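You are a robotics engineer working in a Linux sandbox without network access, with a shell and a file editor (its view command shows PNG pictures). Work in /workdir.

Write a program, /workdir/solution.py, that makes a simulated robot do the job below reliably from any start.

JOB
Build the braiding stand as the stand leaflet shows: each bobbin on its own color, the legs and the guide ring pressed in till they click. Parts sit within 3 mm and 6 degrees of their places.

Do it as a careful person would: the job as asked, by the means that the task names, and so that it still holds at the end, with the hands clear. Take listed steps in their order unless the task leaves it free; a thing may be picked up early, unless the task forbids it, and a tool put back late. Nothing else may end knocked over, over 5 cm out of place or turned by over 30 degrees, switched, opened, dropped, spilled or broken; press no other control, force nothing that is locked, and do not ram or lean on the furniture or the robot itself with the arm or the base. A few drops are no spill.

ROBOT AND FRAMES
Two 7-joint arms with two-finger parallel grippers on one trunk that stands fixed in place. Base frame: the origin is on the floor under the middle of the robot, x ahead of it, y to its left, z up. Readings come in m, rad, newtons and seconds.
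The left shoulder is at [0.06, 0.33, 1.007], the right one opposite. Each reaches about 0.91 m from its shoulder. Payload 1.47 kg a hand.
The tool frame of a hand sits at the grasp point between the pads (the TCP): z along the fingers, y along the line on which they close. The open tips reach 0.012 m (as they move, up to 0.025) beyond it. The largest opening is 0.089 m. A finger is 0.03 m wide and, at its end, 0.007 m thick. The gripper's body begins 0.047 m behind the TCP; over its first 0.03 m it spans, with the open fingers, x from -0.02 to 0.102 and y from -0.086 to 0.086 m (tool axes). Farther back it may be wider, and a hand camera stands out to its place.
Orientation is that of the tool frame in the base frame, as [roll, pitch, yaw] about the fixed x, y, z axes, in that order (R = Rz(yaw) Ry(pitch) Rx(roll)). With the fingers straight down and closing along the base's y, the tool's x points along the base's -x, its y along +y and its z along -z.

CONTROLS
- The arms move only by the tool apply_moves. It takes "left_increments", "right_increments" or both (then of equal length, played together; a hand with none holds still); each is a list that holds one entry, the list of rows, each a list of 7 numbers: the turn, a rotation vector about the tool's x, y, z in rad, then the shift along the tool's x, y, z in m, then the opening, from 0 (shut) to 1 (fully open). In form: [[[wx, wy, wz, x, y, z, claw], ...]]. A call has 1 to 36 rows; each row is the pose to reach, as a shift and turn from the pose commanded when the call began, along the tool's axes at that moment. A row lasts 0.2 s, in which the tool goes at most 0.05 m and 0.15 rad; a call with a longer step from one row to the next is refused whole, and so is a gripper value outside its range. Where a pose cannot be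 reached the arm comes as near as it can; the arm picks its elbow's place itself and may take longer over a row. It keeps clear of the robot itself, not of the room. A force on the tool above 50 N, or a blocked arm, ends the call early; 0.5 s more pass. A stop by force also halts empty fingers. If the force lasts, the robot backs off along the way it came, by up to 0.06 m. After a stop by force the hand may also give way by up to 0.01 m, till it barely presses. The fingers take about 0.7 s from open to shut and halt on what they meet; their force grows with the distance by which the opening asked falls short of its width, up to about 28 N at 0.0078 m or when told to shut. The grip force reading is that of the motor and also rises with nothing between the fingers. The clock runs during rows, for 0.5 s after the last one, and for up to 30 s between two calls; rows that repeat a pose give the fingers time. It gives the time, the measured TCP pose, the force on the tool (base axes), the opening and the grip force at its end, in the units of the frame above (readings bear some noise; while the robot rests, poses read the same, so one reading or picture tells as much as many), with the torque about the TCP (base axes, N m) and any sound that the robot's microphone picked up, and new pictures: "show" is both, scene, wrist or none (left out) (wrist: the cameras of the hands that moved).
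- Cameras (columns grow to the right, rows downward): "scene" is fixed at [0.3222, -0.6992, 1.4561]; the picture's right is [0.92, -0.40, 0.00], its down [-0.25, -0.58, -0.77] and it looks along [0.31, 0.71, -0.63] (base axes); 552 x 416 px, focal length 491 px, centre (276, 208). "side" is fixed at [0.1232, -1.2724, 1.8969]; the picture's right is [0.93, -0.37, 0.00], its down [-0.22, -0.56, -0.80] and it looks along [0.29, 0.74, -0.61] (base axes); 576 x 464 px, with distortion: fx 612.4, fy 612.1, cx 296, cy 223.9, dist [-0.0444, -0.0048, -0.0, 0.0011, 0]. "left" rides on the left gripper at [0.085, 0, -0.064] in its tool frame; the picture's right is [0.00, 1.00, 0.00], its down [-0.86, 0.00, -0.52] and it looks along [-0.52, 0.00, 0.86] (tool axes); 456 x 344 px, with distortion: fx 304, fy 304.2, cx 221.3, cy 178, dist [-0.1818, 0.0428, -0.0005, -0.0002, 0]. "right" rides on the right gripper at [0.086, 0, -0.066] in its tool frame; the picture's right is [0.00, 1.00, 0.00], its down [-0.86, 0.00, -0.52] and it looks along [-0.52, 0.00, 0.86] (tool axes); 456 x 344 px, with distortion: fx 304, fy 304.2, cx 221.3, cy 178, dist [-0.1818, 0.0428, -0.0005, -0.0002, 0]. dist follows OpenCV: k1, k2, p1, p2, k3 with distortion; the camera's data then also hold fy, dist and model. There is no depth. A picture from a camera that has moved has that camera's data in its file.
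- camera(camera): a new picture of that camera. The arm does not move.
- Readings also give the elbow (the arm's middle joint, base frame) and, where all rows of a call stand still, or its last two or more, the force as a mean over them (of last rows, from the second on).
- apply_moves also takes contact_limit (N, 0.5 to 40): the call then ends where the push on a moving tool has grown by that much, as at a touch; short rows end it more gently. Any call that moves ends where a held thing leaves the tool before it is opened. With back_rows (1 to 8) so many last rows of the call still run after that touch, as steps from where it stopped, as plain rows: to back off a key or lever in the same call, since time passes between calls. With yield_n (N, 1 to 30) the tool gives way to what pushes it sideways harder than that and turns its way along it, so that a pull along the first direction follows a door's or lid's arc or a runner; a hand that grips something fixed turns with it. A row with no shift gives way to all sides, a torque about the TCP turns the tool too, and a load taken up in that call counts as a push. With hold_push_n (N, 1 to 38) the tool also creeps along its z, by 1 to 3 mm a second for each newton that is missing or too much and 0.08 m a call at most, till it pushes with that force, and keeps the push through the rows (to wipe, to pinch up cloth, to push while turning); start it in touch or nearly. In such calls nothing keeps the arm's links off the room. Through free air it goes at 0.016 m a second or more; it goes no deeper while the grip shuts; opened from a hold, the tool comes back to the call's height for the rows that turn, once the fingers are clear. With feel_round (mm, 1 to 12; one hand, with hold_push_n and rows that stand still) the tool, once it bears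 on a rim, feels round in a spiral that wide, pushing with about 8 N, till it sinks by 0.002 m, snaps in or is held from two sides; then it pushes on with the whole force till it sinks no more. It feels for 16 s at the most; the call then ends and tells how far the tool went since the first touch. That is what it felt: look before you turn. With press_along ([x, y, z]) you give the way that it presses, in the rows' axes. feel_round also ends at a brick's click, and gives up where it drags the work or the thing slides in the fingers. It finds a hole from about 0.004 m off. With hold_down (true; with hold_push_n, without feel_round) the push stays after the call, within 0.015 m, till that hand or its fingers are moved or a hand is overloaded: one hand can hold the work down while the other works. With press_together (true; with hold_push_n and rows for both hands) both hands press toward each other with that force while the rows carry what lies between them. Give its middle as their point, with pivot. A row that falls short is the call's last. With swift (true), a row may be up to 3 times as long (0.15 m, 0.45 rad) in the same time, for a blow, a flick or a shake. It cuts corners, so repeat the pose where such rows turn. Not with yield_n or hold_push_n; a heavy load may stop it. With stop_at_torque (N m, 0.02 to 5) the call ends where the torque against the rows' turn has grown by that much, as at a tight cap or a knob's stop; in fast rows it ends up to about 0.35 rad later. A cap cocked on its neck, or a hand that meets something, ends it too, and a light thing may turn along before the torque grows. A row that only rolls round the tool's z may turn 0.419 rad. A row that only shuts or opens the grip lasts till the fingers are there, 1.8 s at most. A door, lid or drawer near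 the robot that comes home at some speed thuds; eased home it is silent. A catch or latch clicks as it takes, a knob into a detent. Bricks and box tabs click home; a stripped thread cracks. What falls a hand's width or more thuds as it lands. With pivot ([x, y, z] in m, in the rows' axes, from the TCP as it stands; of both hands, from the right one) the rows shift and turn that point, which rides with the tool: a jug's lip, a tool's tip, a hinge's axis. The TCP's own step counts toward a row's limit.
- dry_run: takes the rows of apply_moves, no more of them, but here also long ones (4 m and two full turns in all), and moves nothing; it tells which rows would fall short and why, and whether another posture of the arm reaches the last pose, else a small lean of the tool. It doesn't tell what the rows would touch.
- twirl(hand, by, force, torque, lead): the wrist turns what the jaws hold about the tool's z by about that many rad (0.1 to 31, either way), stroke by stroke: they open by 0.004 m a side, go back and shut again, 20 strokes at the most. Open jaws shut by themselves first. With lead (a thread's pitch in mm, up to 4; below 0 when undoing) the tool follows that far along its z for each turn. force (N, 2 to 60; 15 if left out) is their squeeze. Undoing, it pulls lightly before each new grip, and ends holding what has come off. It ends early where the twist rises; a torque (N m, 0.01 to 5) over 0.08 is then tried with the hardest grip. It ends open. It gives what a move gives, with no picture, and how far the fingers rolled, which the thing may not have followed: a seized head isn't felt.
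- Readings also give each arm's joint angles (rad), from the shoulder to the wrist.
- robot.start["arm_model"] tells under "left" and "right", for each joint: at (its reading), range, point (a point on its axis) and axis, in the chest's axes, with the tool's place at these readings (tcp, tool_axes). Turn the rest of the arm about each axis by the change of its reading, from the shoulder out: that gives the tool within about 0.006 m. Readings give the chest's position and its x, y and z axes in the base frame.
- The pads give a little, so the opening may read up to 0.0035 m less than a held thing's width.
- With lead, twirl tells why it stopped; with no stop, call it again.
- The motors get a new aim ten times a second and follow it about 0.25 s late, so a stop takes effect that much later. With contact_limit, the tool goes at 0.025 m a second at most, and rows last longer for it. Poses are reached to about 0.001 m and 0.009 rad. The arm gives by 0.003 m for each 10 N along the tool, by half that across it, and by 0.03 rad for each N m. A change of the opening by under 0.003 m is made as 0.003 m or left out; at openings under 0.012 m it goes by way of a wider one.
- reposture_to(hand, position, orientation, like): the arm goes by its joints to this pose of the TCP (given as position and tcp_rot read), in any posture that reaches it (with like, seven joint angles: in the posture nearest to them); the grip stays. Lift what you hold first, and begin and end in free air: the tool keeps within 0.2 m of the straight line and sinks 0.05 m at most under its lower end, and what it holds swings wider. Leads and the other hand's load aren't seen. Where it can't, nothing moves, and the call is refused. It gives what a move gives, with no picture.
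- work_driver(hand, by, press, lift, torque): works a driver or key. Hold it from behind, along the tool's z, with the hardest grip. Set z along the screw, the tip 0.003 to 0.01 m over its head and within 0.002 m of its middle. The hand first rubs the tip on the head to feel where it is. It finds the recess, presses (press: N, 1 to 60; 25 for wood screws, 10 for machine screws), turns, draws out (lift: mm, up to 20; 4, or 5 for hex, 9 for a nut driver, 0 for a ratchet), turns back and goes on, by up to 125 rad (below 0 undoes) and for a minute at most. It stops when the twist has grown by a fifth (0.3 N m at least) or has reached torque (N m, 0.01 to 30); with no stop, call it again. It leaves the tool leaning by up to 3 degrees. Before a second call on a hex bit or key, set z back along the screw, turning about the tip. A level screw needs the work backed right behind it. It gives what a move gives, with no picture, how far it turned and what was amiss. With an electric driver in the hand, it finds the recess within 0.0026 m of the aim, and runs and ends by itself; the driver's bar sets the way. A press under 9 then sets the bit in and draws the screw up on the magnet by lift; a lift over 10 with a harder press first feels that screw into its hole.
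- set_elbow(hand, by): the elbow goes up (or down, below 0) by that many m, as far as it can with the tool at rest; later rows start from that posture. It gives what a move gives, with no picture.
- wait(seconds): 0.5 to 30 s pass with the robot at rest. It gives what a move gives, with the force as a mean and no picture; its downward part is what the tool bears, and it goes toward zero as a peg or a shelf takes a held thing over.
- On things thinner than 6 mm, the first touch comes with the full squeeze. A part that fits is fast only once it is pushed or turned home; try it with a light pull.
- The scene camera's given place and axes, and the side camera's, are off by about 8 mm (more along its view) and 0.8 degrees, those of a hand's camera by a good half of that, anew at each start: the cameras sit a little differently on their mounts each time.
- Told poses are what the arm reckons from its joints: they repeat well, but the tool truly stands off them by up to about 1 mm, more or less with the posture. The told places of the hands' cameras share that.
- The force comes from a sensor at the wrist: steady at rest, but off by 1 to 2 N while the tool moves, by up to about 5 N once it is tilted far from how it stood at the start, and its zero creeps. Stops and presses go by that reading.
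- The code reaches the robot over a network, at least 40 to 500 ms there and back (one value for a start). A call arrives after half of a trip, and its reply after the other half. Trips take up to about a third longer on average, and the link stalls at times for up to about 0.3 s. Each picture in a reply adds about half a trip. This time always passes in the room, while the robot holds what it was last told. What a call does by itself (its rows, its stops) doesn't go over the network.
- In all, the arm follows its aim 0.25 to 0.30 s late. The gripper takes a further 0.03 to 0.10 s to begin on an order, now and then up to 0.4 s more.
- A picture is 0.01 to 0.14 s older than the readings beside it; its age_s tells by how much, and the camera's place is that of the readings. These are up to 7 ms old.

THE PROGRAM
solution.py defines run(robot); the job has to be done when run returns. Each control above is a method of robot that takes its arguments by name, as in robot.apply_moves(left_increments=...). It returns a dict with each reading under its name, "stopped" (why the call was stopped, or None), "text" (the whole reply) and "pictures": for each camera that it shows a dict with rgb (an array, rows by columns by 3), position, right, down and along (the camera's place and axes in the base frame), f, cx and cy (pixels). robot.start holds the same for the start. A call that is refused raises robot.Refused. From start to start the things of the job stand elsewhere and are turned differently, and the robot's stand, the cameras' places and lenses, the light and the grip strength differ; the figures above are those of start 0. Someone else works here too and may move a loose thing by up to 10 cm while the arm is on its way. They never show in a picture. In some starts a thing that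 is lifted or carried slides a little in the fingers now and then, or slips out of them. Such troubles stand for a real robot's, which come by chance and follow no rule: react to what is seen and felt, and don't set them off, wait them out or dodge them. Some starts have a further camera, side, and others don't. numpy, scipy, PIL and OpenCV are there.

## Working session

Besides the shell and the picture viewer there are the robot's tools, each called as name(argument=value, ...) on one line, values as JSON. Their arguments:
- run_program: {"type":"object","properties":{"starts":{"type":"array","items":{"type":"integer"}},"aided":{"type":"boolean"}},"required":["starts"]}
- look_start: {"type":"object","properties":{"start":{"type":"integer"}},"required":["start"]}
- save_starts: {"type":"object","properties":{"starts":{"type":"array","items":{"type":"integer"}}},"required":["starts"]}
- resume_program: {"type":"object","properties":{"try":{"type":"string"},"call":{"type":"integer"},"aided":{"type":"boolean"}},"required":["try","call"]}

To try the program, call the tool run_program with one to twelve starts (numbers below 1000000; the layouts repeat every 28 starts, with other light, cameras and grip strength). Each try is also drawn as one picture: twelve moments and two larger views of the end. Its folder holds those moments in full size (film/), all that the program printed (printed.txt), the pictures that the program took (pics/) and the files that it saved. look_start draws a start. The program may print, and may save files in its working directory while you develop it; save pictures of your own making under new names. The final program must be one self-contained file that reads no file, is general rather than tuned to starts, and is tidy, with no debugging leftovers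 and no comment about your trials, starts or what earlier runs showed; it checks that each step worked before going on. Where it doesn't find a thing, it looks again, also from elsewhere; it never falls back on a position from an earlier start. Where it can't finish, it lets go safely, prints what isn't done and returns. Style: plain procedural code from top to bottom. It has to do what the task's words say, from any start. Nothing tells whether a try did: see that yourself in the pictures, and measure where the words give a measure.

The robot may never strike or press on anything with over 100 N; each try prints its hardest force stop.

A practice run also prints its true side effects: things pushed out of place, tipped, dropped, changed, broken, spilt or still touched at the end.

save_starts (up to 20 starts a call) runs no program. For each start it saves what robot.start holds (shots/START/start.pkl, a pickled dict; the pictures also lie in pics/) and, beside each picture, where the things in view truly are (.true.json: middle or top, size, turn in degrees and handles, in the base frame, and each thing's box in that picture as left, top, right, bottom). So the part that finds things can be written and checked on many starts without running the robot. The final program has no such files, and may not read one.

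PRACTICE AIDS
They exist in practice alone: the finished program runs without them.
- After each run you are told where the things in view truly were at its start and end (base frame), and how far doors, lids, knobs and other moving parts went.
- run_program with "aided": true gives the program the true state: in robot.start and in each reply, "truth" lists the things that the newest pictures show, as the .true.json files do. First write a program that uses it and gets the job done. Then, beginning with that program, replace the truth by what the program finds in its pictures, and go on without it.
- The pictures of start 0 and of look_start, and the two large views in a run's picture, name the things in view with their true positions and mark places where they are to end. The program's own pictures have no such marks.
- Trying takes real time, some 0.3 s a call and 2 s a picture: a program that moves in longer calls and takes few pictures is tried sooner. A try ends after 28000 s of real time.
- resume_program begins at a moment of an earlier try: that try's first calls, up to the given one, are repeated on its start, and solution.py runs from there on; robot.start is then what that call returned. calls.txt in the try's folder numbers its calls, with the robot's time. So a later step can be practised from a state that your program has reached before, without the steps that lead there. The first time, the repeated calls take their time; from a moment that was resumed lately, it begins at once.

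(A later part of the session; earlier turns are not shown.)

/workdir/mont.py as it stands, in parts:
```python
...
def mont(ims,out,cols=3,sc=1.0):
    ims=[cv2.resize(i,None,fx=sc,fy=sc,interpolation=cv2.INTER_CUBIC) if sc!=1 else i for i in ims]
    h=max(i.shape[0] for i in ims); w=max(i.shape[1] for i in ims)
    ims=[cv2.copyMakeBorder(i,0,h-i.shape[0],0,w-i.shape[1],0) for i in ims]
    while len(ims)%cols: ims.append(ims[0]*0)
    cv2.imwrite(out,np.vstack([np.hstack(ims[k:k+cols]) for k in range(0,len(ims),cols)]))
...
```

```bash
cd /workdir; ls; wc -l src/*; cat src/p1.py
```

```text
body.py
cal0.npy
kin.py
lib0.py
lib1.py
m1.py
m2.py
m3.py
mont.py
pics
runs
shots
solution.py
src
start0
t1.py
tr.py
v
vis0.py
   36 src/dev_collect.py
  209 src/p1.py
  167 src/p2.py
   82 src/p4.py
  494 total
"""Builds the braiding stand in the leaflet's order: weights, bobbins, legs, top, guide ring.

Lengths are in m. A pose is a 4x4 matrix in the robot's base frame; a part's pose sits at its
middle with z along its axis. The stand's frame sits in the middle of the base's upper face,
with x toward the red spot and y toward the green one.
"""
import itertools

import cv2
import numpy as np
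from scipy.spatial.transform import Rotation

UP = np.array([0.0, 0.0, 1.0])
HANDS = ('left', 'right')
FULL_OPENING = 0.089

# The kit, in the stand's frame.
SPOTS = {'red': (0.066, 0.0), 'green': (0.0, 0.066), 'yellow': (-0.066, 0.0), 'blue': (0.0, -0.066)}
SPOT_RADIUS = 0.0213
SOCKETS = [(0.036, -0.036), (0.036, 0.036), (-0.036, -0.036), (-0.036, 0.036)]
TABLE_Z, BOARD_Z = -0.0308, -0.0228
BOARD_MIDDLE, BOARD_HALF = np.array([-0.04, 0.0]), np.array([0.165, 0.325])
RACK_PLACES = [(x, 0.17, 0.052) for x in (-0.13, -0.07, -0.01, 0.05)]
TOP_PLACE = (0.02, -0.225, -0.0003)
FIXTURES = (  # boxes: middle and half sizes
    [((-0.04, 0.0, -0.0268), (0.165, 0.325, 0.004)),
     ((0.0, 0.0, -0.0114), (0.092, 0.092, 0.0114)),
     ((-0.04, 0.17, -0.0138), (0.118, 0.018, 0.009))]
    + [((0.02, -0.225 + y, -0.0148), (0.05, 0.005, 0.008)) for y in (-0.037, 0.037)]
    + [((x, y, -0.0168), (0.02, 0.02, 0.006)) for x in (-0.082, 0.082) for y in (-0.082, 0.082)])

# The parts.
#   stack  cylinders (radius, from, to, material)     bores  (x, y, radius), seen on both ends
#   width  what the fingers close on                  grip   height at which they hold it
#   floor  the fingertips stay above this height      turns  ways in which it fits its seat
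#   entry  how far above its seat it first engages
PARTS = {
    'large weight': dict(stack=[(0.020, -0.007, 0.007, 'brass')], bores=[(0, 0, 0.0036)],
                         width=0.040, grip=0.001, floor=-0.005, turns=24, entry=0.033),
    'small weight': dict(stack=[(0.014, -0.007, 0.007, 'brass')], bores=[(0, 0, 0.0036)],
                         width=0.028, grip=0.001, floor=-0.005, turns=24, entry=0.019),
    'top': dict(stack=[(0.070, -0.0065, 0.0065, 'wood')],
                bores=[(0, 0, 0.0217)] + [(x, y, 0.0043) for x, y in SOCKETS],
                width=0.054, grip=0.0, floor=-0.0045, turns=4, entry=0.012),
    'ring': dict(stack=[(0.021, -0.0105, 0.0025, 'black'), (0.027, 0.0025, 0.0105, 'black')],
                 bores=[(0, 0, 0.0185)], width=0.054, grip=0.0065, floor=0.0005, turns=24, entry=0.013)}
BOBBINS = [colour + ' bobbin' for colour in SPOTS]
PARTS.update({name: dict(stack=[(0.015, -0.018, -0.013, 'wood'), (0.0137, -0.013, 0.013, name.split()[0]),
                                (0.015, 0.013, 0.018, 'wood')], bores=[(0, 0, 0.0036)],
                         width=0.030, grip=0.002, floor=-0.015, turns=24, entry=0.022) for name in BOBBINS})
LEGS = ['leg %d' % number for number in (1, 2, 3, 4)]
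PARTS.update({name: dict(stack=[(0.0046, -0.071, -0.058, 'wood'), (0.0079, -0.058, 0.058, 'wood'),
                                (0.0036, 0.058, 0.071, 'wood')], bores=[],
                         width=0.016, grip=0.042, floor=0.02, turns=24, entry=0.0135) for name in LEGS})


class Setback(Exception):
    """A step did not work; the message tells what was amiss."""


# ---------------------------------------------------------------- geometry

def pose(place=(0, 0, 0), turn=(0, 0, 0)):
    """The pose at a place, turned by a rotation vector."""
    result = np.eye(4)
    result[:3, :3] = cv2.Rodrigues(np.array(turn, float))[0]
    result[:3, 3] = place
    return result


def inverse(frame):
    return np.linalg.inv(frame)


def moved(frame, points):
    """Points given in a frame (or in each of many frames), in the frame's parent."""
    return np.asarray(points, float) @ np.swapaxes(frame[..., :3, :3], -1, -2) + frame[..., None, :3, 3]


def shifted(frame, shift):
    result = frame.copy()
    result[..., :3, 3] += shift
    return result


def norm(vectors):
    return np.linalg.norm(vectors, axis=-1)


def unit(vectors):
    return vectors / (norm(vectors)[..., None] + 1e-12)


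def turn_of(frame):
    return Rotation.from_matrix(frame[:3, :3]).as_rotvec()


def angle_between(a, b):
    return float(np.arccos(np.clip(a @ b, -1, 1)))


def wrapped(angle):
    return (angle + np.pi) % (2 * np.pi) - np.pi


def hand_pose(heading, tilt):
    """Fingers down, the camera toward a heading; a tilt above 0 swings the tips toward the camera's side."""
    return pose(turn=heading * UP) @ pose(turn=(0, -tilt, 0)) @ np.diag([1.0, -1, -1, 1])


def height_of(name):
    stack = PARTS[name]['stack']
    return stack[-1][2] - stack[0][1]


def radius_of(name):
    return max(piece[0] for piece in PARTS[name]['stack'])


def box(frame, half):
    return inverse(frame), np.array(half, float), False


def cylinder(frame, radius, low, high):
    return inverse(frame @ pose((0, 0, (low + high) / 2))), np.array([radius, radius, (high - low) / 2]), True


def part_solids(name, frame):
    return [cylinder(frame, *piece[:3]) for piece in PARTS[name]['stack']]


def fixture_solids(stand):
    pins = [cylinder(stand @ pose((x, y, 0)), 0.0028, 0, 0.022) for x, y in SPOTS.values()]
    return [box(stand @ pose(middle), half) for middle, half in FIXTURES] + pins + [cylinder(stand, 0.0028, 0, 0.033)]


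def distance_to(solids, points):
    """How far each point is from the nearest solid; below 0 inside."""
    points = np.asarray(points, np.float32)
    flat = points.reshape(-1, 3).T
    nearest = np.full(flat.shape[1], 1.0, np.float32)
    for to_local, half, is_round in solids:
        to_local, half = to_local.astype(np.float32), half.astype(np.float32)
        local = np.abs(to_local[:3, :3] @ flat + to_local[:3, 3:])
        if is_round:
            over = np.stack([np.sqrt(local[0] ** 2 + local[1] ** 2) - half[0], local[2] - half[2]])
        else:
            over = local - half[:, None]
        outside = np.sqrt((np.maximum(over, 0) ** 2).sum(0))
        nearest = np.minimum(nearest, outside + np.minimum(over.max(0), 0))
    return nearest.reshape(points.shape[:-1])


def hidden(solids, points, eye, grown=0.0):
    """Whether a solid, grown by that much, stands between each point and the eye."""
    result = np.zeros(len(points), bool)
    for to_local, half, is_round in solids:
        start = moved(to_local, points)
        way = moved(to_local, [eye]) - start + 1e-12
        half = half + grown
        first, second = (-half - start) / way, (half - start) / way
        enter, leave = np.minimum(first, second).max(1), np.maximum(first, second).min(1)
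        if is_round:
            a, b = (way[:, :2] ** 2).sum(1), (start[:, :2] * way[:, :2]).sum(1)
            root = np.sqrt(np.maximum(b * b - a * ((start[:, :2] ** 2).sum(1) - half[0] ** 2), 0))
            enter, leave = np.maximum(enter, (-b - root) / a), np.minimum(leave, (-b + root) / a)
        result |= (np.maximum(enter, 0) < np.minimum(leave, 1))
    return result


def ground_height(stand, points):
    """The height of the table, board, base, rack or rail under each point."""
    local = moved(inverse(stand), points)[..., :2]
    height = np.full(local.shape[:-1], TABLE_Z)
    for middle, half in FIXTURES:
        over = (np.abs(local - middle[:2]) <= half[:2]).all(-1)
        height = np.where(over, np.maximum(height, middle[2] + half[2]), height)
    return height + stand[2, 3]


# ---------------------------------------------------------------- the hand's shape

def tip_reach(opening):
    """How far the fingertips stand beyond the tool point; they swing on links."""
    return np.sqrt(0.055 ** 2 - (opening / 2 - 0.009) ** 2) - 0.030


def finger_solids(tool, opening):
    tip, side = tip_reach(opening), opening / 2
    pieces = [((side + 0.004, tip - 0.02), (0.015, 0.004, 0.02)),
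              ((side + 0.008, tip - 0.03), (0.008, 0.007, 0.022)),
              ((side + 0.014, tip - 0.056), (0.015, 0.016, 0.016))]
    return [box(tool @ pose((0, sign * y, z)), half) for sign in (-1, 1) for (y, z), half in pieces]


def hand_balls(opening):
    """Balls (x, y, z, radius) that cover the hand; all but those of the pads include a margin."""
    tip, side = tip_reach(opening), opening / 2
    half = [(x, side + 0.004, tip - back, 0.004) for x in (-0.0115, 0, 0.0115) for back in (0.004, 0.013, 0.024, 0.035)]
    half += [(0, side + 0.008, tip - back, 0.008) for back in (0.017, 0.028)]
    half += [(x, side + 0.008, tip - 0.048, 0.011) for x in (-0.008, 0.008)]
    half += [(0, 0.042 + 0.37 * opening, tip - 0.072, 0.016), (0, 0.028, -0.066, 0.026),
             (-0.012, 0.042, -0.056, 0.013), (0.012, 0.042, -0.056, 0.013),
             (0, 0.022, -0.10, 0.036), (0, 0.012, -0.14, 0.044)]
    middle = [(0, 0, -0.066, 0.026), (0, 0, -0.18, 0.052), (0, 0, -0.24, 0.052),
              (0.091, 0, -0.077, 0.028), (0.055, 0, -0.105, 0.016), (-0.044, 0, -0.098, 0.031)]
    return np.array(half + [(x, -y, z, radius) for x, y, z, radius in half] + middle)
```

```bash
cd /workdir; cat src/p2.py; cat src/p4.py; cat src/dev_collect.py
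```

```text
# ---------------------------------------------------------------- pictures

def make_view(picture):
    """A picture with its camera's pose as told and as calibrated."""
    told = pose(picture['position'])
    told[:3, :3] = Rotation.from_matrix(np.array([picture[k] for k in ('right', 'down', 'along')]).T).as_matrix()
    return dict(told=told, camera=told, fingers=[], lens=np.array(picture.get('dist', np.zeros(5)), float),
                focal=np.array([picture['f'], picture.get('fy', picture['f'])]),
                centre=np.array([picture['cx'], picture['cy']]),
                image=cv2.GaussianBlur(np.asarray(picture['rgb'], np.float32), (0, 0), 0.7))


def pixels(view, points):
    """Where points, given in the camera's frame, fall in its picture."""
    depth = np.maximum(points[..., 2], 1e-3)
    x, y = np.clip(points[..., 0] / depth, -1.3, 1.3), np.clip(points[..., 1] / depth, -1.3, 1.3)
    k1, k2, p1, p2, k3 = view['lens']
    r2 = x * x + y * y
    gain = 1 + r2 * (k1 + r2 * (k2 + r2 * k3))
    return np.stack([x * gain + 2 * p1 * x * y + p2 * (r2 + 2 * x * x),
                     y * gain + 2 * p2 * x * y + p1 * (r2 + 2 * y * y)], -1) * view['focal'] + view['centre']


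def project(view, points):
    return pixels(view, moved(inverse(view['camera']), points))


def rays(view, places):
    """The directions, in the base frame, in which the camera sees these pixels."""
    flat = cv2.undistortPoints(((np.array(places) - view['centre']) / view['focal'])[:, None], np.eye(3), view['lens'])
    return np.c_[flat[:, 0], np.ones(len(flat))] @ view['camera'][:3, :3].T


def in_picture(view, places, border=3):
    rows, columns = view['image'].shape[:2]
    return (places > border).all(-1) & (places < (columns - border - 1, rows - border - 1)).all(-1)


def sample(image, places):
    return cv2.remap(image, places.astype(np.float32), None, cv2.INTER_LINEAR, borderMode=cv2.BORDER_REPLICATE)


def circle(x, y, z, radius):
    """Points and tangents of a level circle."""
    angles = np.linspace(0, 2 * np.pi, int(np.clip(radius * 3000, 16, 120)), endpoint=False)
    cos, sin = np.cos(angles), np.sin(angles)
    return np.c_[x + radius * cos, y + radius * sin, z + 0 * cos, -sin, cos, 0 * cos]


def outline(name, eye):
    """Points and tangents of the edges that the base or a part shows to an eye, in its own frame."""
    if name == 'base':
        return np.vstack([circle(x, y, 0, SPOT_RADIUS) for x, y in SPOTS.values()]
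                         + [circle(x, y, 0, 0.0052) for x, y in SOCKETS])
    stack = PARTS[name]['stack']
    edges = [circle(x, y, z, radius) for x, y, radius in PARTS[name]['bores'] for z in (stack[0][1], stack[-1][2])]
    for radius, low, high, _ in stack:
        edges += [circle(0, 0, low, radius), circle(0, 0, high, radius)]
        away = np.hypot(eye[0], eye[1])
        if away > 1.5 * radius:
            heights = np.arange(low + 0.001, high, 0.002)
            for angle in np.arctan2(eye[1], eye[0]) + np.arccos(radius / away) * np.array([-1, 1]):
                edges.append([(radius * np.cos(angle), radius * np.sin(angle), z, 0, 0, 1) for z in heights])
    edges = np.vstack(edges)
    return edges[~hidden(part_solids(name, np.eye(4)), edges[:, :3], eye, -0.0001)]


def match_edges(view, name, in_camera, blockers, reach):
    """For each edge point that the camera can see: the picture's edge within reach pixels across it."""
    edges = outline(name, inverse(in_camera)[:3, 3])
    places = pixels(view, moved(in_camera, edges[:, :3]))
    seen = in_picture(view, places) & ~hidden(blockers, moved(view['camera'] @ in_camera, edges[:, :3]),
                                              view['camera'][:3, 3], -0.0003)
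    seen &= ~hidden(view['fingers'], moved(view['camera'] @ in_camera, edges[:, :3]), view['camera'][:3, 3], 0.0008)
    edges, places = edges[seen], places[seen]
    if not len(edges):
        return edges[:, :3], places, places, np.zeros(0)
    along = unit(pixels(view, moved(in_camera, edges[:, :3] + 1e-4 * edges[:, 3:])) - places)
    across = np.c_[along[:, 1], -along[:, 0]]
    steps = np.arange(-reach - 2, reach + 2.01, 0.25)
    colours = sum(sample(view['image'], (places + side * along)[:, None] + steps[:, None] * across[:, None])
                  for side in (-1, 0, 1)) / 3
    slope, steps = norm(colours[:, 8:] - colours[:, :-8]), steps[4:-4]
    crest = np.zeros_like(slope)
    crest[:, 1:-1] = slope[:, 1:-1] * (slope[:, 1:-1] >= np.maximum(slope[:, 2:], slope[:, :-2]))
    best = (np.sqrt(crest) * np.exp(-0.5 * (steps / reach) ** 2)).argmax(1)
    strength = crest[np.arange(len(best)), best]
    weights = np.maximum(slope - 0.7 * strength[:, None], 0) * (np.abs(steps - steps[best, None]) < 1.1)
    offset = (weights @ steps) / (weights.sum(1) + 1e-9)
    noise = 2.5 + 0.025 * colours.mean((1, 2))
    return edges[:, :3], places + offset[:, None] * across, across, np.clip((strength / noise - 1) / 2, 0, 1)


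def align(name, views, in_camera, spread, blockers, reaches):
    """Finds the unknowns for which the model, placed by in_camera(unknowns, view), lies on the pictures' edges.

    spread tells how far each unknown may be expected from 0. Also gives the share of edges met in each view.
    """
    spread = np.array(spread, float)
    scaled = np.zeros(len(spread))
    for reach in reaches:
        matches = [match_edges(view, name, in_camera(scaled * spread, view), blockers, reach) for view in views]
        trust = np.concatenate([match[3] for match in matches])

        def misses(values):
            return np.concatenate([((pixels(view, moved(in_camera(values * spread, view), points)) - found)
                                    * across).sum(1) for view, (points, found, across, _) in zip(views, matches)])

        start = misses(scaled)
        slopes = np.array([(misses(scaled + 0.01 * axis) - start) / 0.01 for axis in np.eye(len(spread))]).T
        step = np.zeros(len(spread))
        for _ in range(6):
            weighted = slopes.T * trust / (1 + ((start + slopes @ step) / (0.25 * reach)) ** 2)
            step = -np.linalg.solve(weighted @ slopes + np.eye(len(spread)), weighted @ start + scaled)
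        scaled = scaled + step
    met = np.split(trust * np.exp(-0.5 * (misses(scaled) / 0.7) ** 2), np.cumsum([len(m[3]) for m in matches])[:-1])
    return scaled * spread, [share.sum() / max(len(share), 25) for share in met]


def fit(name, frame, views, spread, blockers, reaches=(6, 4, 3, 2, 2)):
    """Corrects a pose by the pictures; spread is along and about the base's axes."""
    def corrected(change):
        return pose(frame[:3, 3] + change[:3], change[3:]) @ shifted(frame, -frame[:3, 3])

    change, shares = align(name, views, lambda change, view: inverse(view['camera']) @ corrected(change),
                           spread, blockers, reaches)
    return corrected(change), shares


def spot_blobs(view, colour):
    """The larger blobs of a spot's colour, as their pixels."""
    hue, saturation, value = np.moveaxis(cv2.cvtColor(view['image'] / 255, cv2.COLOR_RGB2HSV), -1, 0)
    middle, width, least = {'red': (9, 13, 0.68), 'yellow': (48, 11, 0.6), 'green': (112, 35, 0.3),
                            'blue': (228, 17, 0.4)}[colour]
    mask = (np.abs((hue - middle + 180) % 360 - 180) < width) & (saturation > least) & (value > 0.15)
    count, labels, stats, _ = cv2.connectedComponentsWithStats(mask.astype(np.uint8))
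    largest = sorted(range(1, count), key=lambda k: -stats[k, cv2.CC_STAT_AREA])[:5]
    return [np.argwhere(labels == k)[:, ::-1].astype(np.float32) for k in largest if stats[k, cv2.CC_STAT_AREA] > 40]


def spot_base(view):
    """The stand's frame from three or four of the coloured spots in one picture, or None."""
    seen = {}
    for colour in SPOTS:
        seen[colour] = [None]
        for blob in spot_blobs(view, colour):
            ways = rays(view, cv2.convexHull(blob)[:, 0])
            if len(ways) > 4 and (ways[:, 2] < -0.2).all():
                moments = cv2.moments((ways[:, :2] / -ways[:, 2:] * 1000).astype(np.float32))
                seen[colour].append((complex(moments['m10'], moments['m01']) / (moments['m00'] + 1e-9) / 1000,
                                     np.sqrt(moments['m00'] / np.pi) / 1000))
    best, least = None, 0.012
    for blobs in itertools.product(*seen.values()):
        used = [(complex(*SPOTS[colour]), *blob) for colour, blob in zip(SPOTS, blobs) if blob]
        if len(used) < 3:
            continue
        model, found, radii = np.array(used).T
        (factor, middle), *_ = np.linalg.lstsq(np.c_[model, np.ones(len(model))], found, rcond=None)
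        drop = 1 / (abs(factor) + 1e-9)
        error = (np.abs(factor * model + middle - found).max() * drop + 0.004 * (4 - len(used))
                 + np.abs(radii.real * drop - SPOT_RADIUS).mean())
        place = view['camera'][:3, 3] + drop * np.array([middle.real, middle.imag, -1])
        if error < least and 0.55 < place[2] < 0.95:
            best, least = pose(place, np.angle(factor) * UP), error
    return best


# ---------------------------------------------------------------- moving

def measured(job, hand):
    reading = job['reading']
    frame = pose(reading[hand + '_position'])
    frame[:3, :3] = Rotation.from_euler('xyz', reading[hand + '_tcp_rot']).as_matrix()
    return frame


def opening_of(job, hand):
    return job['reading'][hand + '_opening']


def force_on(job, hand):
    reading = job['reading']
    return np.array(reading.get(hand + '_mean force', reading[hand + '_contact_force']), float)


def rows_for(job, hand, poses):
    steps = [inverse(job['aim'][hand]) @ frame for frame in poses]
    claw = float(np.clip(job['claw'][hand] / FULL_OPENING, 0, 1))
    return {hand + '_increments': [[[*turn_of(step).tolist(), *step[:3, 3].tolist(), claw] for step in steps]]}


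def send(job, hand, poses, loaded=False, **options):
    """Plays poses as rows and keeps track of the commanded pose. Gives the reason for a stop, or None."""
    reading = job['reading'] = job['robot'].apply_moves(**rows_for(job, hand, poses), **options)
    job['clicks'] += any(word in str(reading.get('heard')) for word in ('snap', 'click'))
    lag = inverse(poses[-1]) @ measured(job, hand)
    if reading['stopped'] or (not loaded and (norm(lag[:3, 3]) > 0.0025 or norm(turn_of(lag)) > 0.015)):
        job['aim'][hand] = measured(job, hand)
    else:
        share = 0.0 if loaded else 0.25
        job['aim'][hand] = poses[-1] @ pose(share * lag[:3, 3], share * turn_of(lag))
    return reading['stopped']


def heading_of(job, hand, tools):
    """The wrist's turn about the upright, 0 with the camera on the side away from the shoulder."""
    away = tools[..., :3, 3] - job['shoulder'][hand]
    twist = np.arctan2(tools[..., 1, 0] + tools[..., 0, 1], tools[..., 0, 0] - tools[..., 1, 1])
    outward = np.arctan2(away[..., 1], away[..., 0])
    turn = wrapped(twist - outward)
    return turn, outward + turn


def between(job, hand, start, end, pace=0.04):
    """Poses on the straight way from one pose to another, with the wrist turning inside its range."""
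    headings = [float(heading_of(job, hand, frame)[1]) for frame in (start, end)]
    swings = [turn_of(frame @ inverse(hand_pose(heading, 0))) for frame, heading in zip((start, end), headings)]
    turn = abs(headings[1] - headings[0]) + norm(swings[1] - swings[0])
    count = int(np.ceil(max(norm(end[:3, 3] - start[:3, 3]) / pace, turn / 0.14, 1e-6)))
    return [pose(start[:3, 3] * (1 - t) + end[:3, 3] * t, swings[0] * (1 - t) + swings[1] * t)
            @ hand_pose(headings[0] * (1 - t) + headings[1] * t, 0) for t in np.arange(1, count + 1) / count]


def move(job, hand, end, pace=0.04):
    """Goes straight to a pose through free air."""
    poses = between(job, hand, job['aim'][hand], end, pace)
    for first in range(0, len(poses), 20):
        stop = send(job, hand, poses[first:first + 20])
        if stop:
            raise Setback(stop)
    if norm(measured(job, hand)[:3, 3] - end[:3, 3]) > 0.0025:
        send(job, hand, between(job, hand, job['aim'][hand], end, pace)[:20])
    lag = inverse(end) @ measured(job, hand)
    if norm(lag[:3, 3]) > 0.006 or norm(turn_of(lag)) > 0.04:
        raise Setback('the %s arm fell short of a pose' % hand)


def set_fingers(job, hand, opening):
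    job['claw'][hand] = opening
    send(job, hand, [job['aim'][hand]], loaded=True)


def photograph(job, hand):
    view = make_view(job['robot'].camera(camera=hand)['pictures'][hand])
    view.update(hand=hand, camera=view['told'] @ job['mount'][hand], tool=measured(job, hand),
                fingers=finger_solids(measured(job, hand), opening_of(job, hand)))
    return view


import pickle
def gaze(target, heading, tilt, distance):
    tool = hand_pose(heading, tilt)
    eye = np.array(target) - distance * (tool[:3, :3] @ np.array([-0.516, 0, 0.857]))
    return shifted(tool, eye - tool[:3, :3] @ np.array([0.085, 0, -0.064]))
def run(robot):
    job=dict(robot=robot,reading=robot.start,clicks=0,claw={h:FULL_OPENING for h in HANDS},mount={h:np.eye(4) for h in HANDS})
    job['aim']={h:measured(job,h) for h in HANDS}
    job['shoulder']={h:np.array(robot.start['chest position'])+np.array(robot.start['arm_model'][h]['point'][0]) for h in HANDS}
    D=dict(views=[],truth=robot.start['truth'])
    cam=robot.camera
    def shot(h,tag):
        r=robot.camera(camera=h); D['views'].append(dict(tag=tag,hand=h,pic=r['pictures'][h],tool=measured(job,h),opening=opening_of(job,h),truth=r.get('truth'),q=job['reading'][h+'_joint angles']))
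        pickle.dump(D,open('data.pkl','wb'))
    T=robot.start['truth']
    st=np.array([t for t in T if 'round' in t['name']][0]['centre'])+[-.02,.225,0]; st[2]=.7708
    park={h:shifted(hand_pose(0,0.2),(0.42,s*0.46,1.06)) for h,s in zip(HANDS,(1,-1))}
    for h in HANDS: move(job,h,park[h],.045); print(job['reading']['time'],job['reading'][h+'_joint angles'])
    for h,s in zip(HANDS,(1,-1)):
        move(job,h,gaze(st+[-.07,s*.29,-.03],0,.42,.40),.045); shot(h,'survey')
        move(job,h,gaze(st+[-.07,s*.09,-.03],0,.42,.40),.045); shot(h,'survey')
        out=np.arctan2(*(st-job['shoulder'][h])[1::-1])
        for az,tilt,d in [(s*1.1,.25,.29),(0,.65,.22),(-s*1.1,.25,.29)]:
            move(job,h,gaze(st,out+az,tilt,d),.045); shot(h,'cal'); print(job['reading']['time'],job['reading'][h+'_position'],job['reading'][h+'_joint angles'])
        for t in T:
            c=np.array(t['centre'])
            if t['name'].startswith('stand') or 'round' in t['name'] or (('bobbin' in t['name'])!=(h=='left')): continue
            if h=='left' and not t['tilt'] and 'yaw' in t and t['yaw']>0: continue
            out=np.arctan2(*(c-job['shoulder'][h])[1::-1]); tool=hand_pose(out,.3)
            near=abs(c[1]-st[1]-.17)<.11
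            try:
                move(job,h,shifted(tool,np.r_[c[:2]-.03*tool[:2,0],.95]),.045)
                if not near: move(job,h,shifted(tool,c+[0,0,.045]-.02*tool[:3,2]),.045)
                shot(h,'close'); move(job,h,shifted(tool,np.r_[c[:2]-.03*tool[:2,0],.95]),.045)
            except Setback as e: print(e)
        move(job,h,park[h],.045)
```

```bash
cd /workdir; cat tr.py mont.py kin.py t1.py; ls runs runs/009*; python -c "
import pickle
D=pickle.load(open('runs/009_start1/data.pkl','rb'))
for t in D['truth']: print(t)
print([ (v['tag'],v['hand']) for v in D['views']])
print(D['views'][0]['pic'].keys())
"
```

```text
import json,pickle,numpy as np
def truth(i):
    T={}
    for c in ['scene','side','left','right']:
        try: d=json.load(open(f'shots/{i}/pics/000_{c}.true.json'))
        except: continue
        for t in d['things']:
            T[(t['name'],tuple(t['centre']))]=t
    return [T[k] for k in sorted(T)]
if __name__=='__main__':
  for i in range(28):
    T=truth(i)
    b=np.array([t for t in T if 'top' in t['name']][0]['centre'])+[-.06,.225,0]
    s=f'{i:2d} B({b[0]:.2f},{b[1]:.3f}) '
    for t in T:
        n=t['name']
        if n.startswith('stand') or 'top' in n: 
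            if t['yaw']!=-90: s+='YAW!'
            continue
        c=t['centre']
        s+=f" {n[0].upper()}({(c[0]-b[0])*1000:.0f},{(c[1]-b[1])*1000:.0f},{(c[2]-.74)*1000:.0f}"+(f",t{t['tilt']}" if t['tilt'] else '')+')'
    print(s)
import cv2,numpy as np,pickle,sys
def mont(ims,out,cols=3,sc=1.0):
    ims=[cv2.resize(i,None,fx=sc,fy=sc,interpolation=cv2.INTER_CUBIC) if sc!=1 else i for i in ims]
    h=max(i.shape[0] for i in ims); w=max(i.shape[1] for i in ims)
    ims=[cv2.copyMakeBorder(i,0,h-i.shape[0],0,w-i.shape[1],0) for i in ims]
    while len(ims)%cols: ims.append(ims[0]*0)
    cv2.imwrite(out,np.vstack([np.hstack(ims[k:k+cols]) for k in range(0,len(ims),cols)]))
if __name__=='__main__':
    P=pickle.load(open(sys.argv[1],'rb'))
    mont([P[t]['rgb'][:,:,::-1] for t in sys.argv[5:]],sys.argv[2],int(sys.argv[3]),float(sys.argv[4]))
import numpy as np
from scipy.spatial.transform import Rotation as Rot
def skew(a): return np.array([[0,-a[2],a[1]],[a[2],0,-a[0]],[-a[1],a[0],0]])
def rodr(a,t):
    K=skew(a); return np.eye(3)+np.sin(t)*K+(1-np.cos(t))*K@K
def arm(start,h):
    m=start['arm_model'][h]; C=np.array(start['chest axes']).T; c=np.array(start['chest position'])
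    ax=np.array(m['axis'])@C.T; ax/=np.linalg.norm(ax,axis=1)[:,None]
    return dict(at=np.array(m['at']),lo=np.array(m['range'])[:,0],hi=np.array(m['range'])[:,1],pt=np.array(m['point'])@C.T+c,ax=ax,tcp=C@np.array(m['tcp'])+c,R=C@np.array(m['tool_axes']).T)
def fk(A,q):
    R=np.eye(3); t=np.zeros(3); P=[];X=[]
    for i in range(7):
        P.append(R@A['pt'][i]+t); X.append(R@A['ax'][i])
        Q=rodr(A['ax'][i],q[i]-A['at'][i]); t=t+R@(A['pt'][i]-Q@A['pt'][i]); R=R@Q
    return R@A['tcp']+t,R@A['R'],np.array(P),np.array(X)
def ik(A,p,R,q,ref=None,n=100):
    q=np.array(q,float)
    for k in range(n):
        pp,RR,P,X=fk(A,q)
        e=np.r_[p-pp,0.3*Rot.from_matrix(R@RR.T).as_rotvec()]
        J=np.vstack([np.cross(X,pp-P).T,0.3*X.T])
        Ji=J.T@np.linalg.inv(J@J.T+1e-4*np.eye(6))
        dq=Ji@e
        if ref is not None and k<n-10: dq+=0.2*(np.eye(7)-Ji@J)@(ref-q)
        dq*=min(1,0.3/max(1e-9,np.abs(dq).max()))
        q=np.clip(q+dq,A['lo']+.05,A['hi']-.05)
    return q,np.linalg.norm(e)
exec(open('src/p1.py').read()+open('src/p2.py').read())
import pickle
from tr import truth
np.set_printoptions(precision=1,suppress=True,linewidth=150)
for i in range(28):
    s=pickle.load(open(f'shots/{i}/start.pkl','rb')); st=np.array([t for t in truth(i) if 'round' in t['name']][0]['centre'])+[-.02,.225,0]
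    o=[]
    for c,p in s['pictures'].items():
        b=spot_base(make_view(p)); o.append(c+' '+('-' if b is None else str(((b[:3,3]-st)*1000).round().astype(int))+'%.0f'%np.degrees(turn_of(b)[2])))
    print(i,' | '.join(o))
runs:
003_start1
004_start0
005_start0
006_start0
007_start0
008_start0
009_start1
009_start3
009_start4
009_start6

runs/009_start1:
calls.txt
data.pkl
film
film.png
pics
printed.txt
solution.py

runs/009_start3:
calls.txt
data.pkl
film
film.png
pics
printed.txt
solution.py

runs/009_start4:
calls.txt
data.pkl
film
film.png
pics
printed.txt
solution.py

runs/009_start6:
calls.txt
data.pkl
film
film.png
pics
printed.txt
solution.py
{'name': 'large counterweight', 'centre': [0.729, -0.125, 0.755], 'size': [0.04, 0.04, 0.014], 'yaw': -94.0, 'tilt': 0, 'foot_top_z': [0.748, 0.762]}
{'name': 'small counterweight', 'centre': [0.472, -0.249, 0.755], 'size': [0.028, 0.028, 0.014], 'yaw': -152.0, 'tilt': 0, 'foot_top_z': [0.748, 0.762]}
{'name': 'wound bobbin', 'centre': [0.461, 0.227, 0.766], 'size': [0.03, 0.03, 0.036], 'yaw': 135.0, 'tilt': 0, 'foot_top_z': [0.748, 0.784]}
{'name': 'wound bobbin', 'centre': [0.419, 0.172, 0.762], 'size': [0.03, 0.03, 0.036], 'yaw': 19.0, 'tilt': 19, 'foot_top_z': [0.738, 0.785]}
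{'name': 'wound bobbin', 'centre': [0.715, 0.367, 0.755], 'size': [0.03, 0.03, 0.036], 'yaw': -177.0, 'tilt': 90, 'foot_top_z': [0.737, 0.772]}
{'name': 'wound bobbin', 'centre': [0.756, 0.275, 0.766], 'size': [0.03, 0.03, 0.036], 'yaw': 157.0, 'tilt': 0, 'foot_top_z': [0.748, 0.784]}
{'name': 'round stand top', 'centre': [0.66, -0.21, 0.77], 'size': [0.14, 0.14, 0.013], 'yaw': -90.0, 'tilt': 0, 'foot_top_z': [0.764, 0.777]}
{'name': 'stand leg', 'centre': [0.51, 0.185, 0.823], 'size': [0.016, 0.016, 0.142], 'yaw': -90.0, 'tilt': 0, 'foot_top_z': [0.752, 0.894]}
{'name': 'stand leg', 'centre': [0.57, 0.185, 0.823], 'size': [0.016, 0.016, 0.142], 'yaw': -90.0, 'tilt': 0, 'foot_top_z': [0.752, 0.894]}
{'name': 'stand leg', 'centre': [0.63, 0.185, 0.823], 'size': [0.016, 0.016, 0.142], 'yaw': -90.0, 'tilt': 0, 'foot_top_z': [0.752, 0.894]}
{'name': 'stand leg', 'centre': [0.69, 0.185, 0.823], 'size': [0.016, 0.016, 0.142], 'yaw': -90.0, 'tilt': 0, 'foot_top_z': [0.752, 0.894]}
{'name': 'guide ring', 'centre': [0.561, -0.368, 0.75], 'size': [0.054, 0.054, 0.021], 'yaw': 127.0, 'tilt': 0, 'foot_top_z': [0.74, 0.761]}
{'name': 'stand parts board', 'centre': [0.6, 0.015, 0.753], 'size': [0.65, 0.33, 0.026], 'yaw': -90.0, 'tilt': 0, 'foot_top_z': [0.74, 0.766]}
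{'name': 'stand base', 'centre': [0.64, 0.015, 0.776], 'size': [0.184, 0.184, 0.056], 'yaw': -90.0, 'tilt': 0, 'foot_top_z': [0.748, 0.804]}
[('survey', 'left'), ('survey', 'left'), ('cal', 'left'), ('cal', 'left'), ('cal', 'left'), ('close', 'left'), ('close', 'left'), ('survey', 'right'), ('survey', 'right'), ('cal', 'right'), ('cal', 'right'), ('cal', 'right'), ('close', 'right'), ('close', 'right'), ('close', 'right')]
dict_keys(['position', 'right', 'down', 'along', 'f', 'cx', 'cy', 'fy', 'dist', 'model', 'age_s', 'rgb'])
```

```bash
cd /workdir; python -c "
import pickle
from mont import mont
D=pickle.load(open('runs/009_start1/data.pkl','rb'))
mont([v['pic']['rgb'][:,:,::-1] for v in D['views']],'v/m.png',4,1.0)
"
```

```text
(no output)
```

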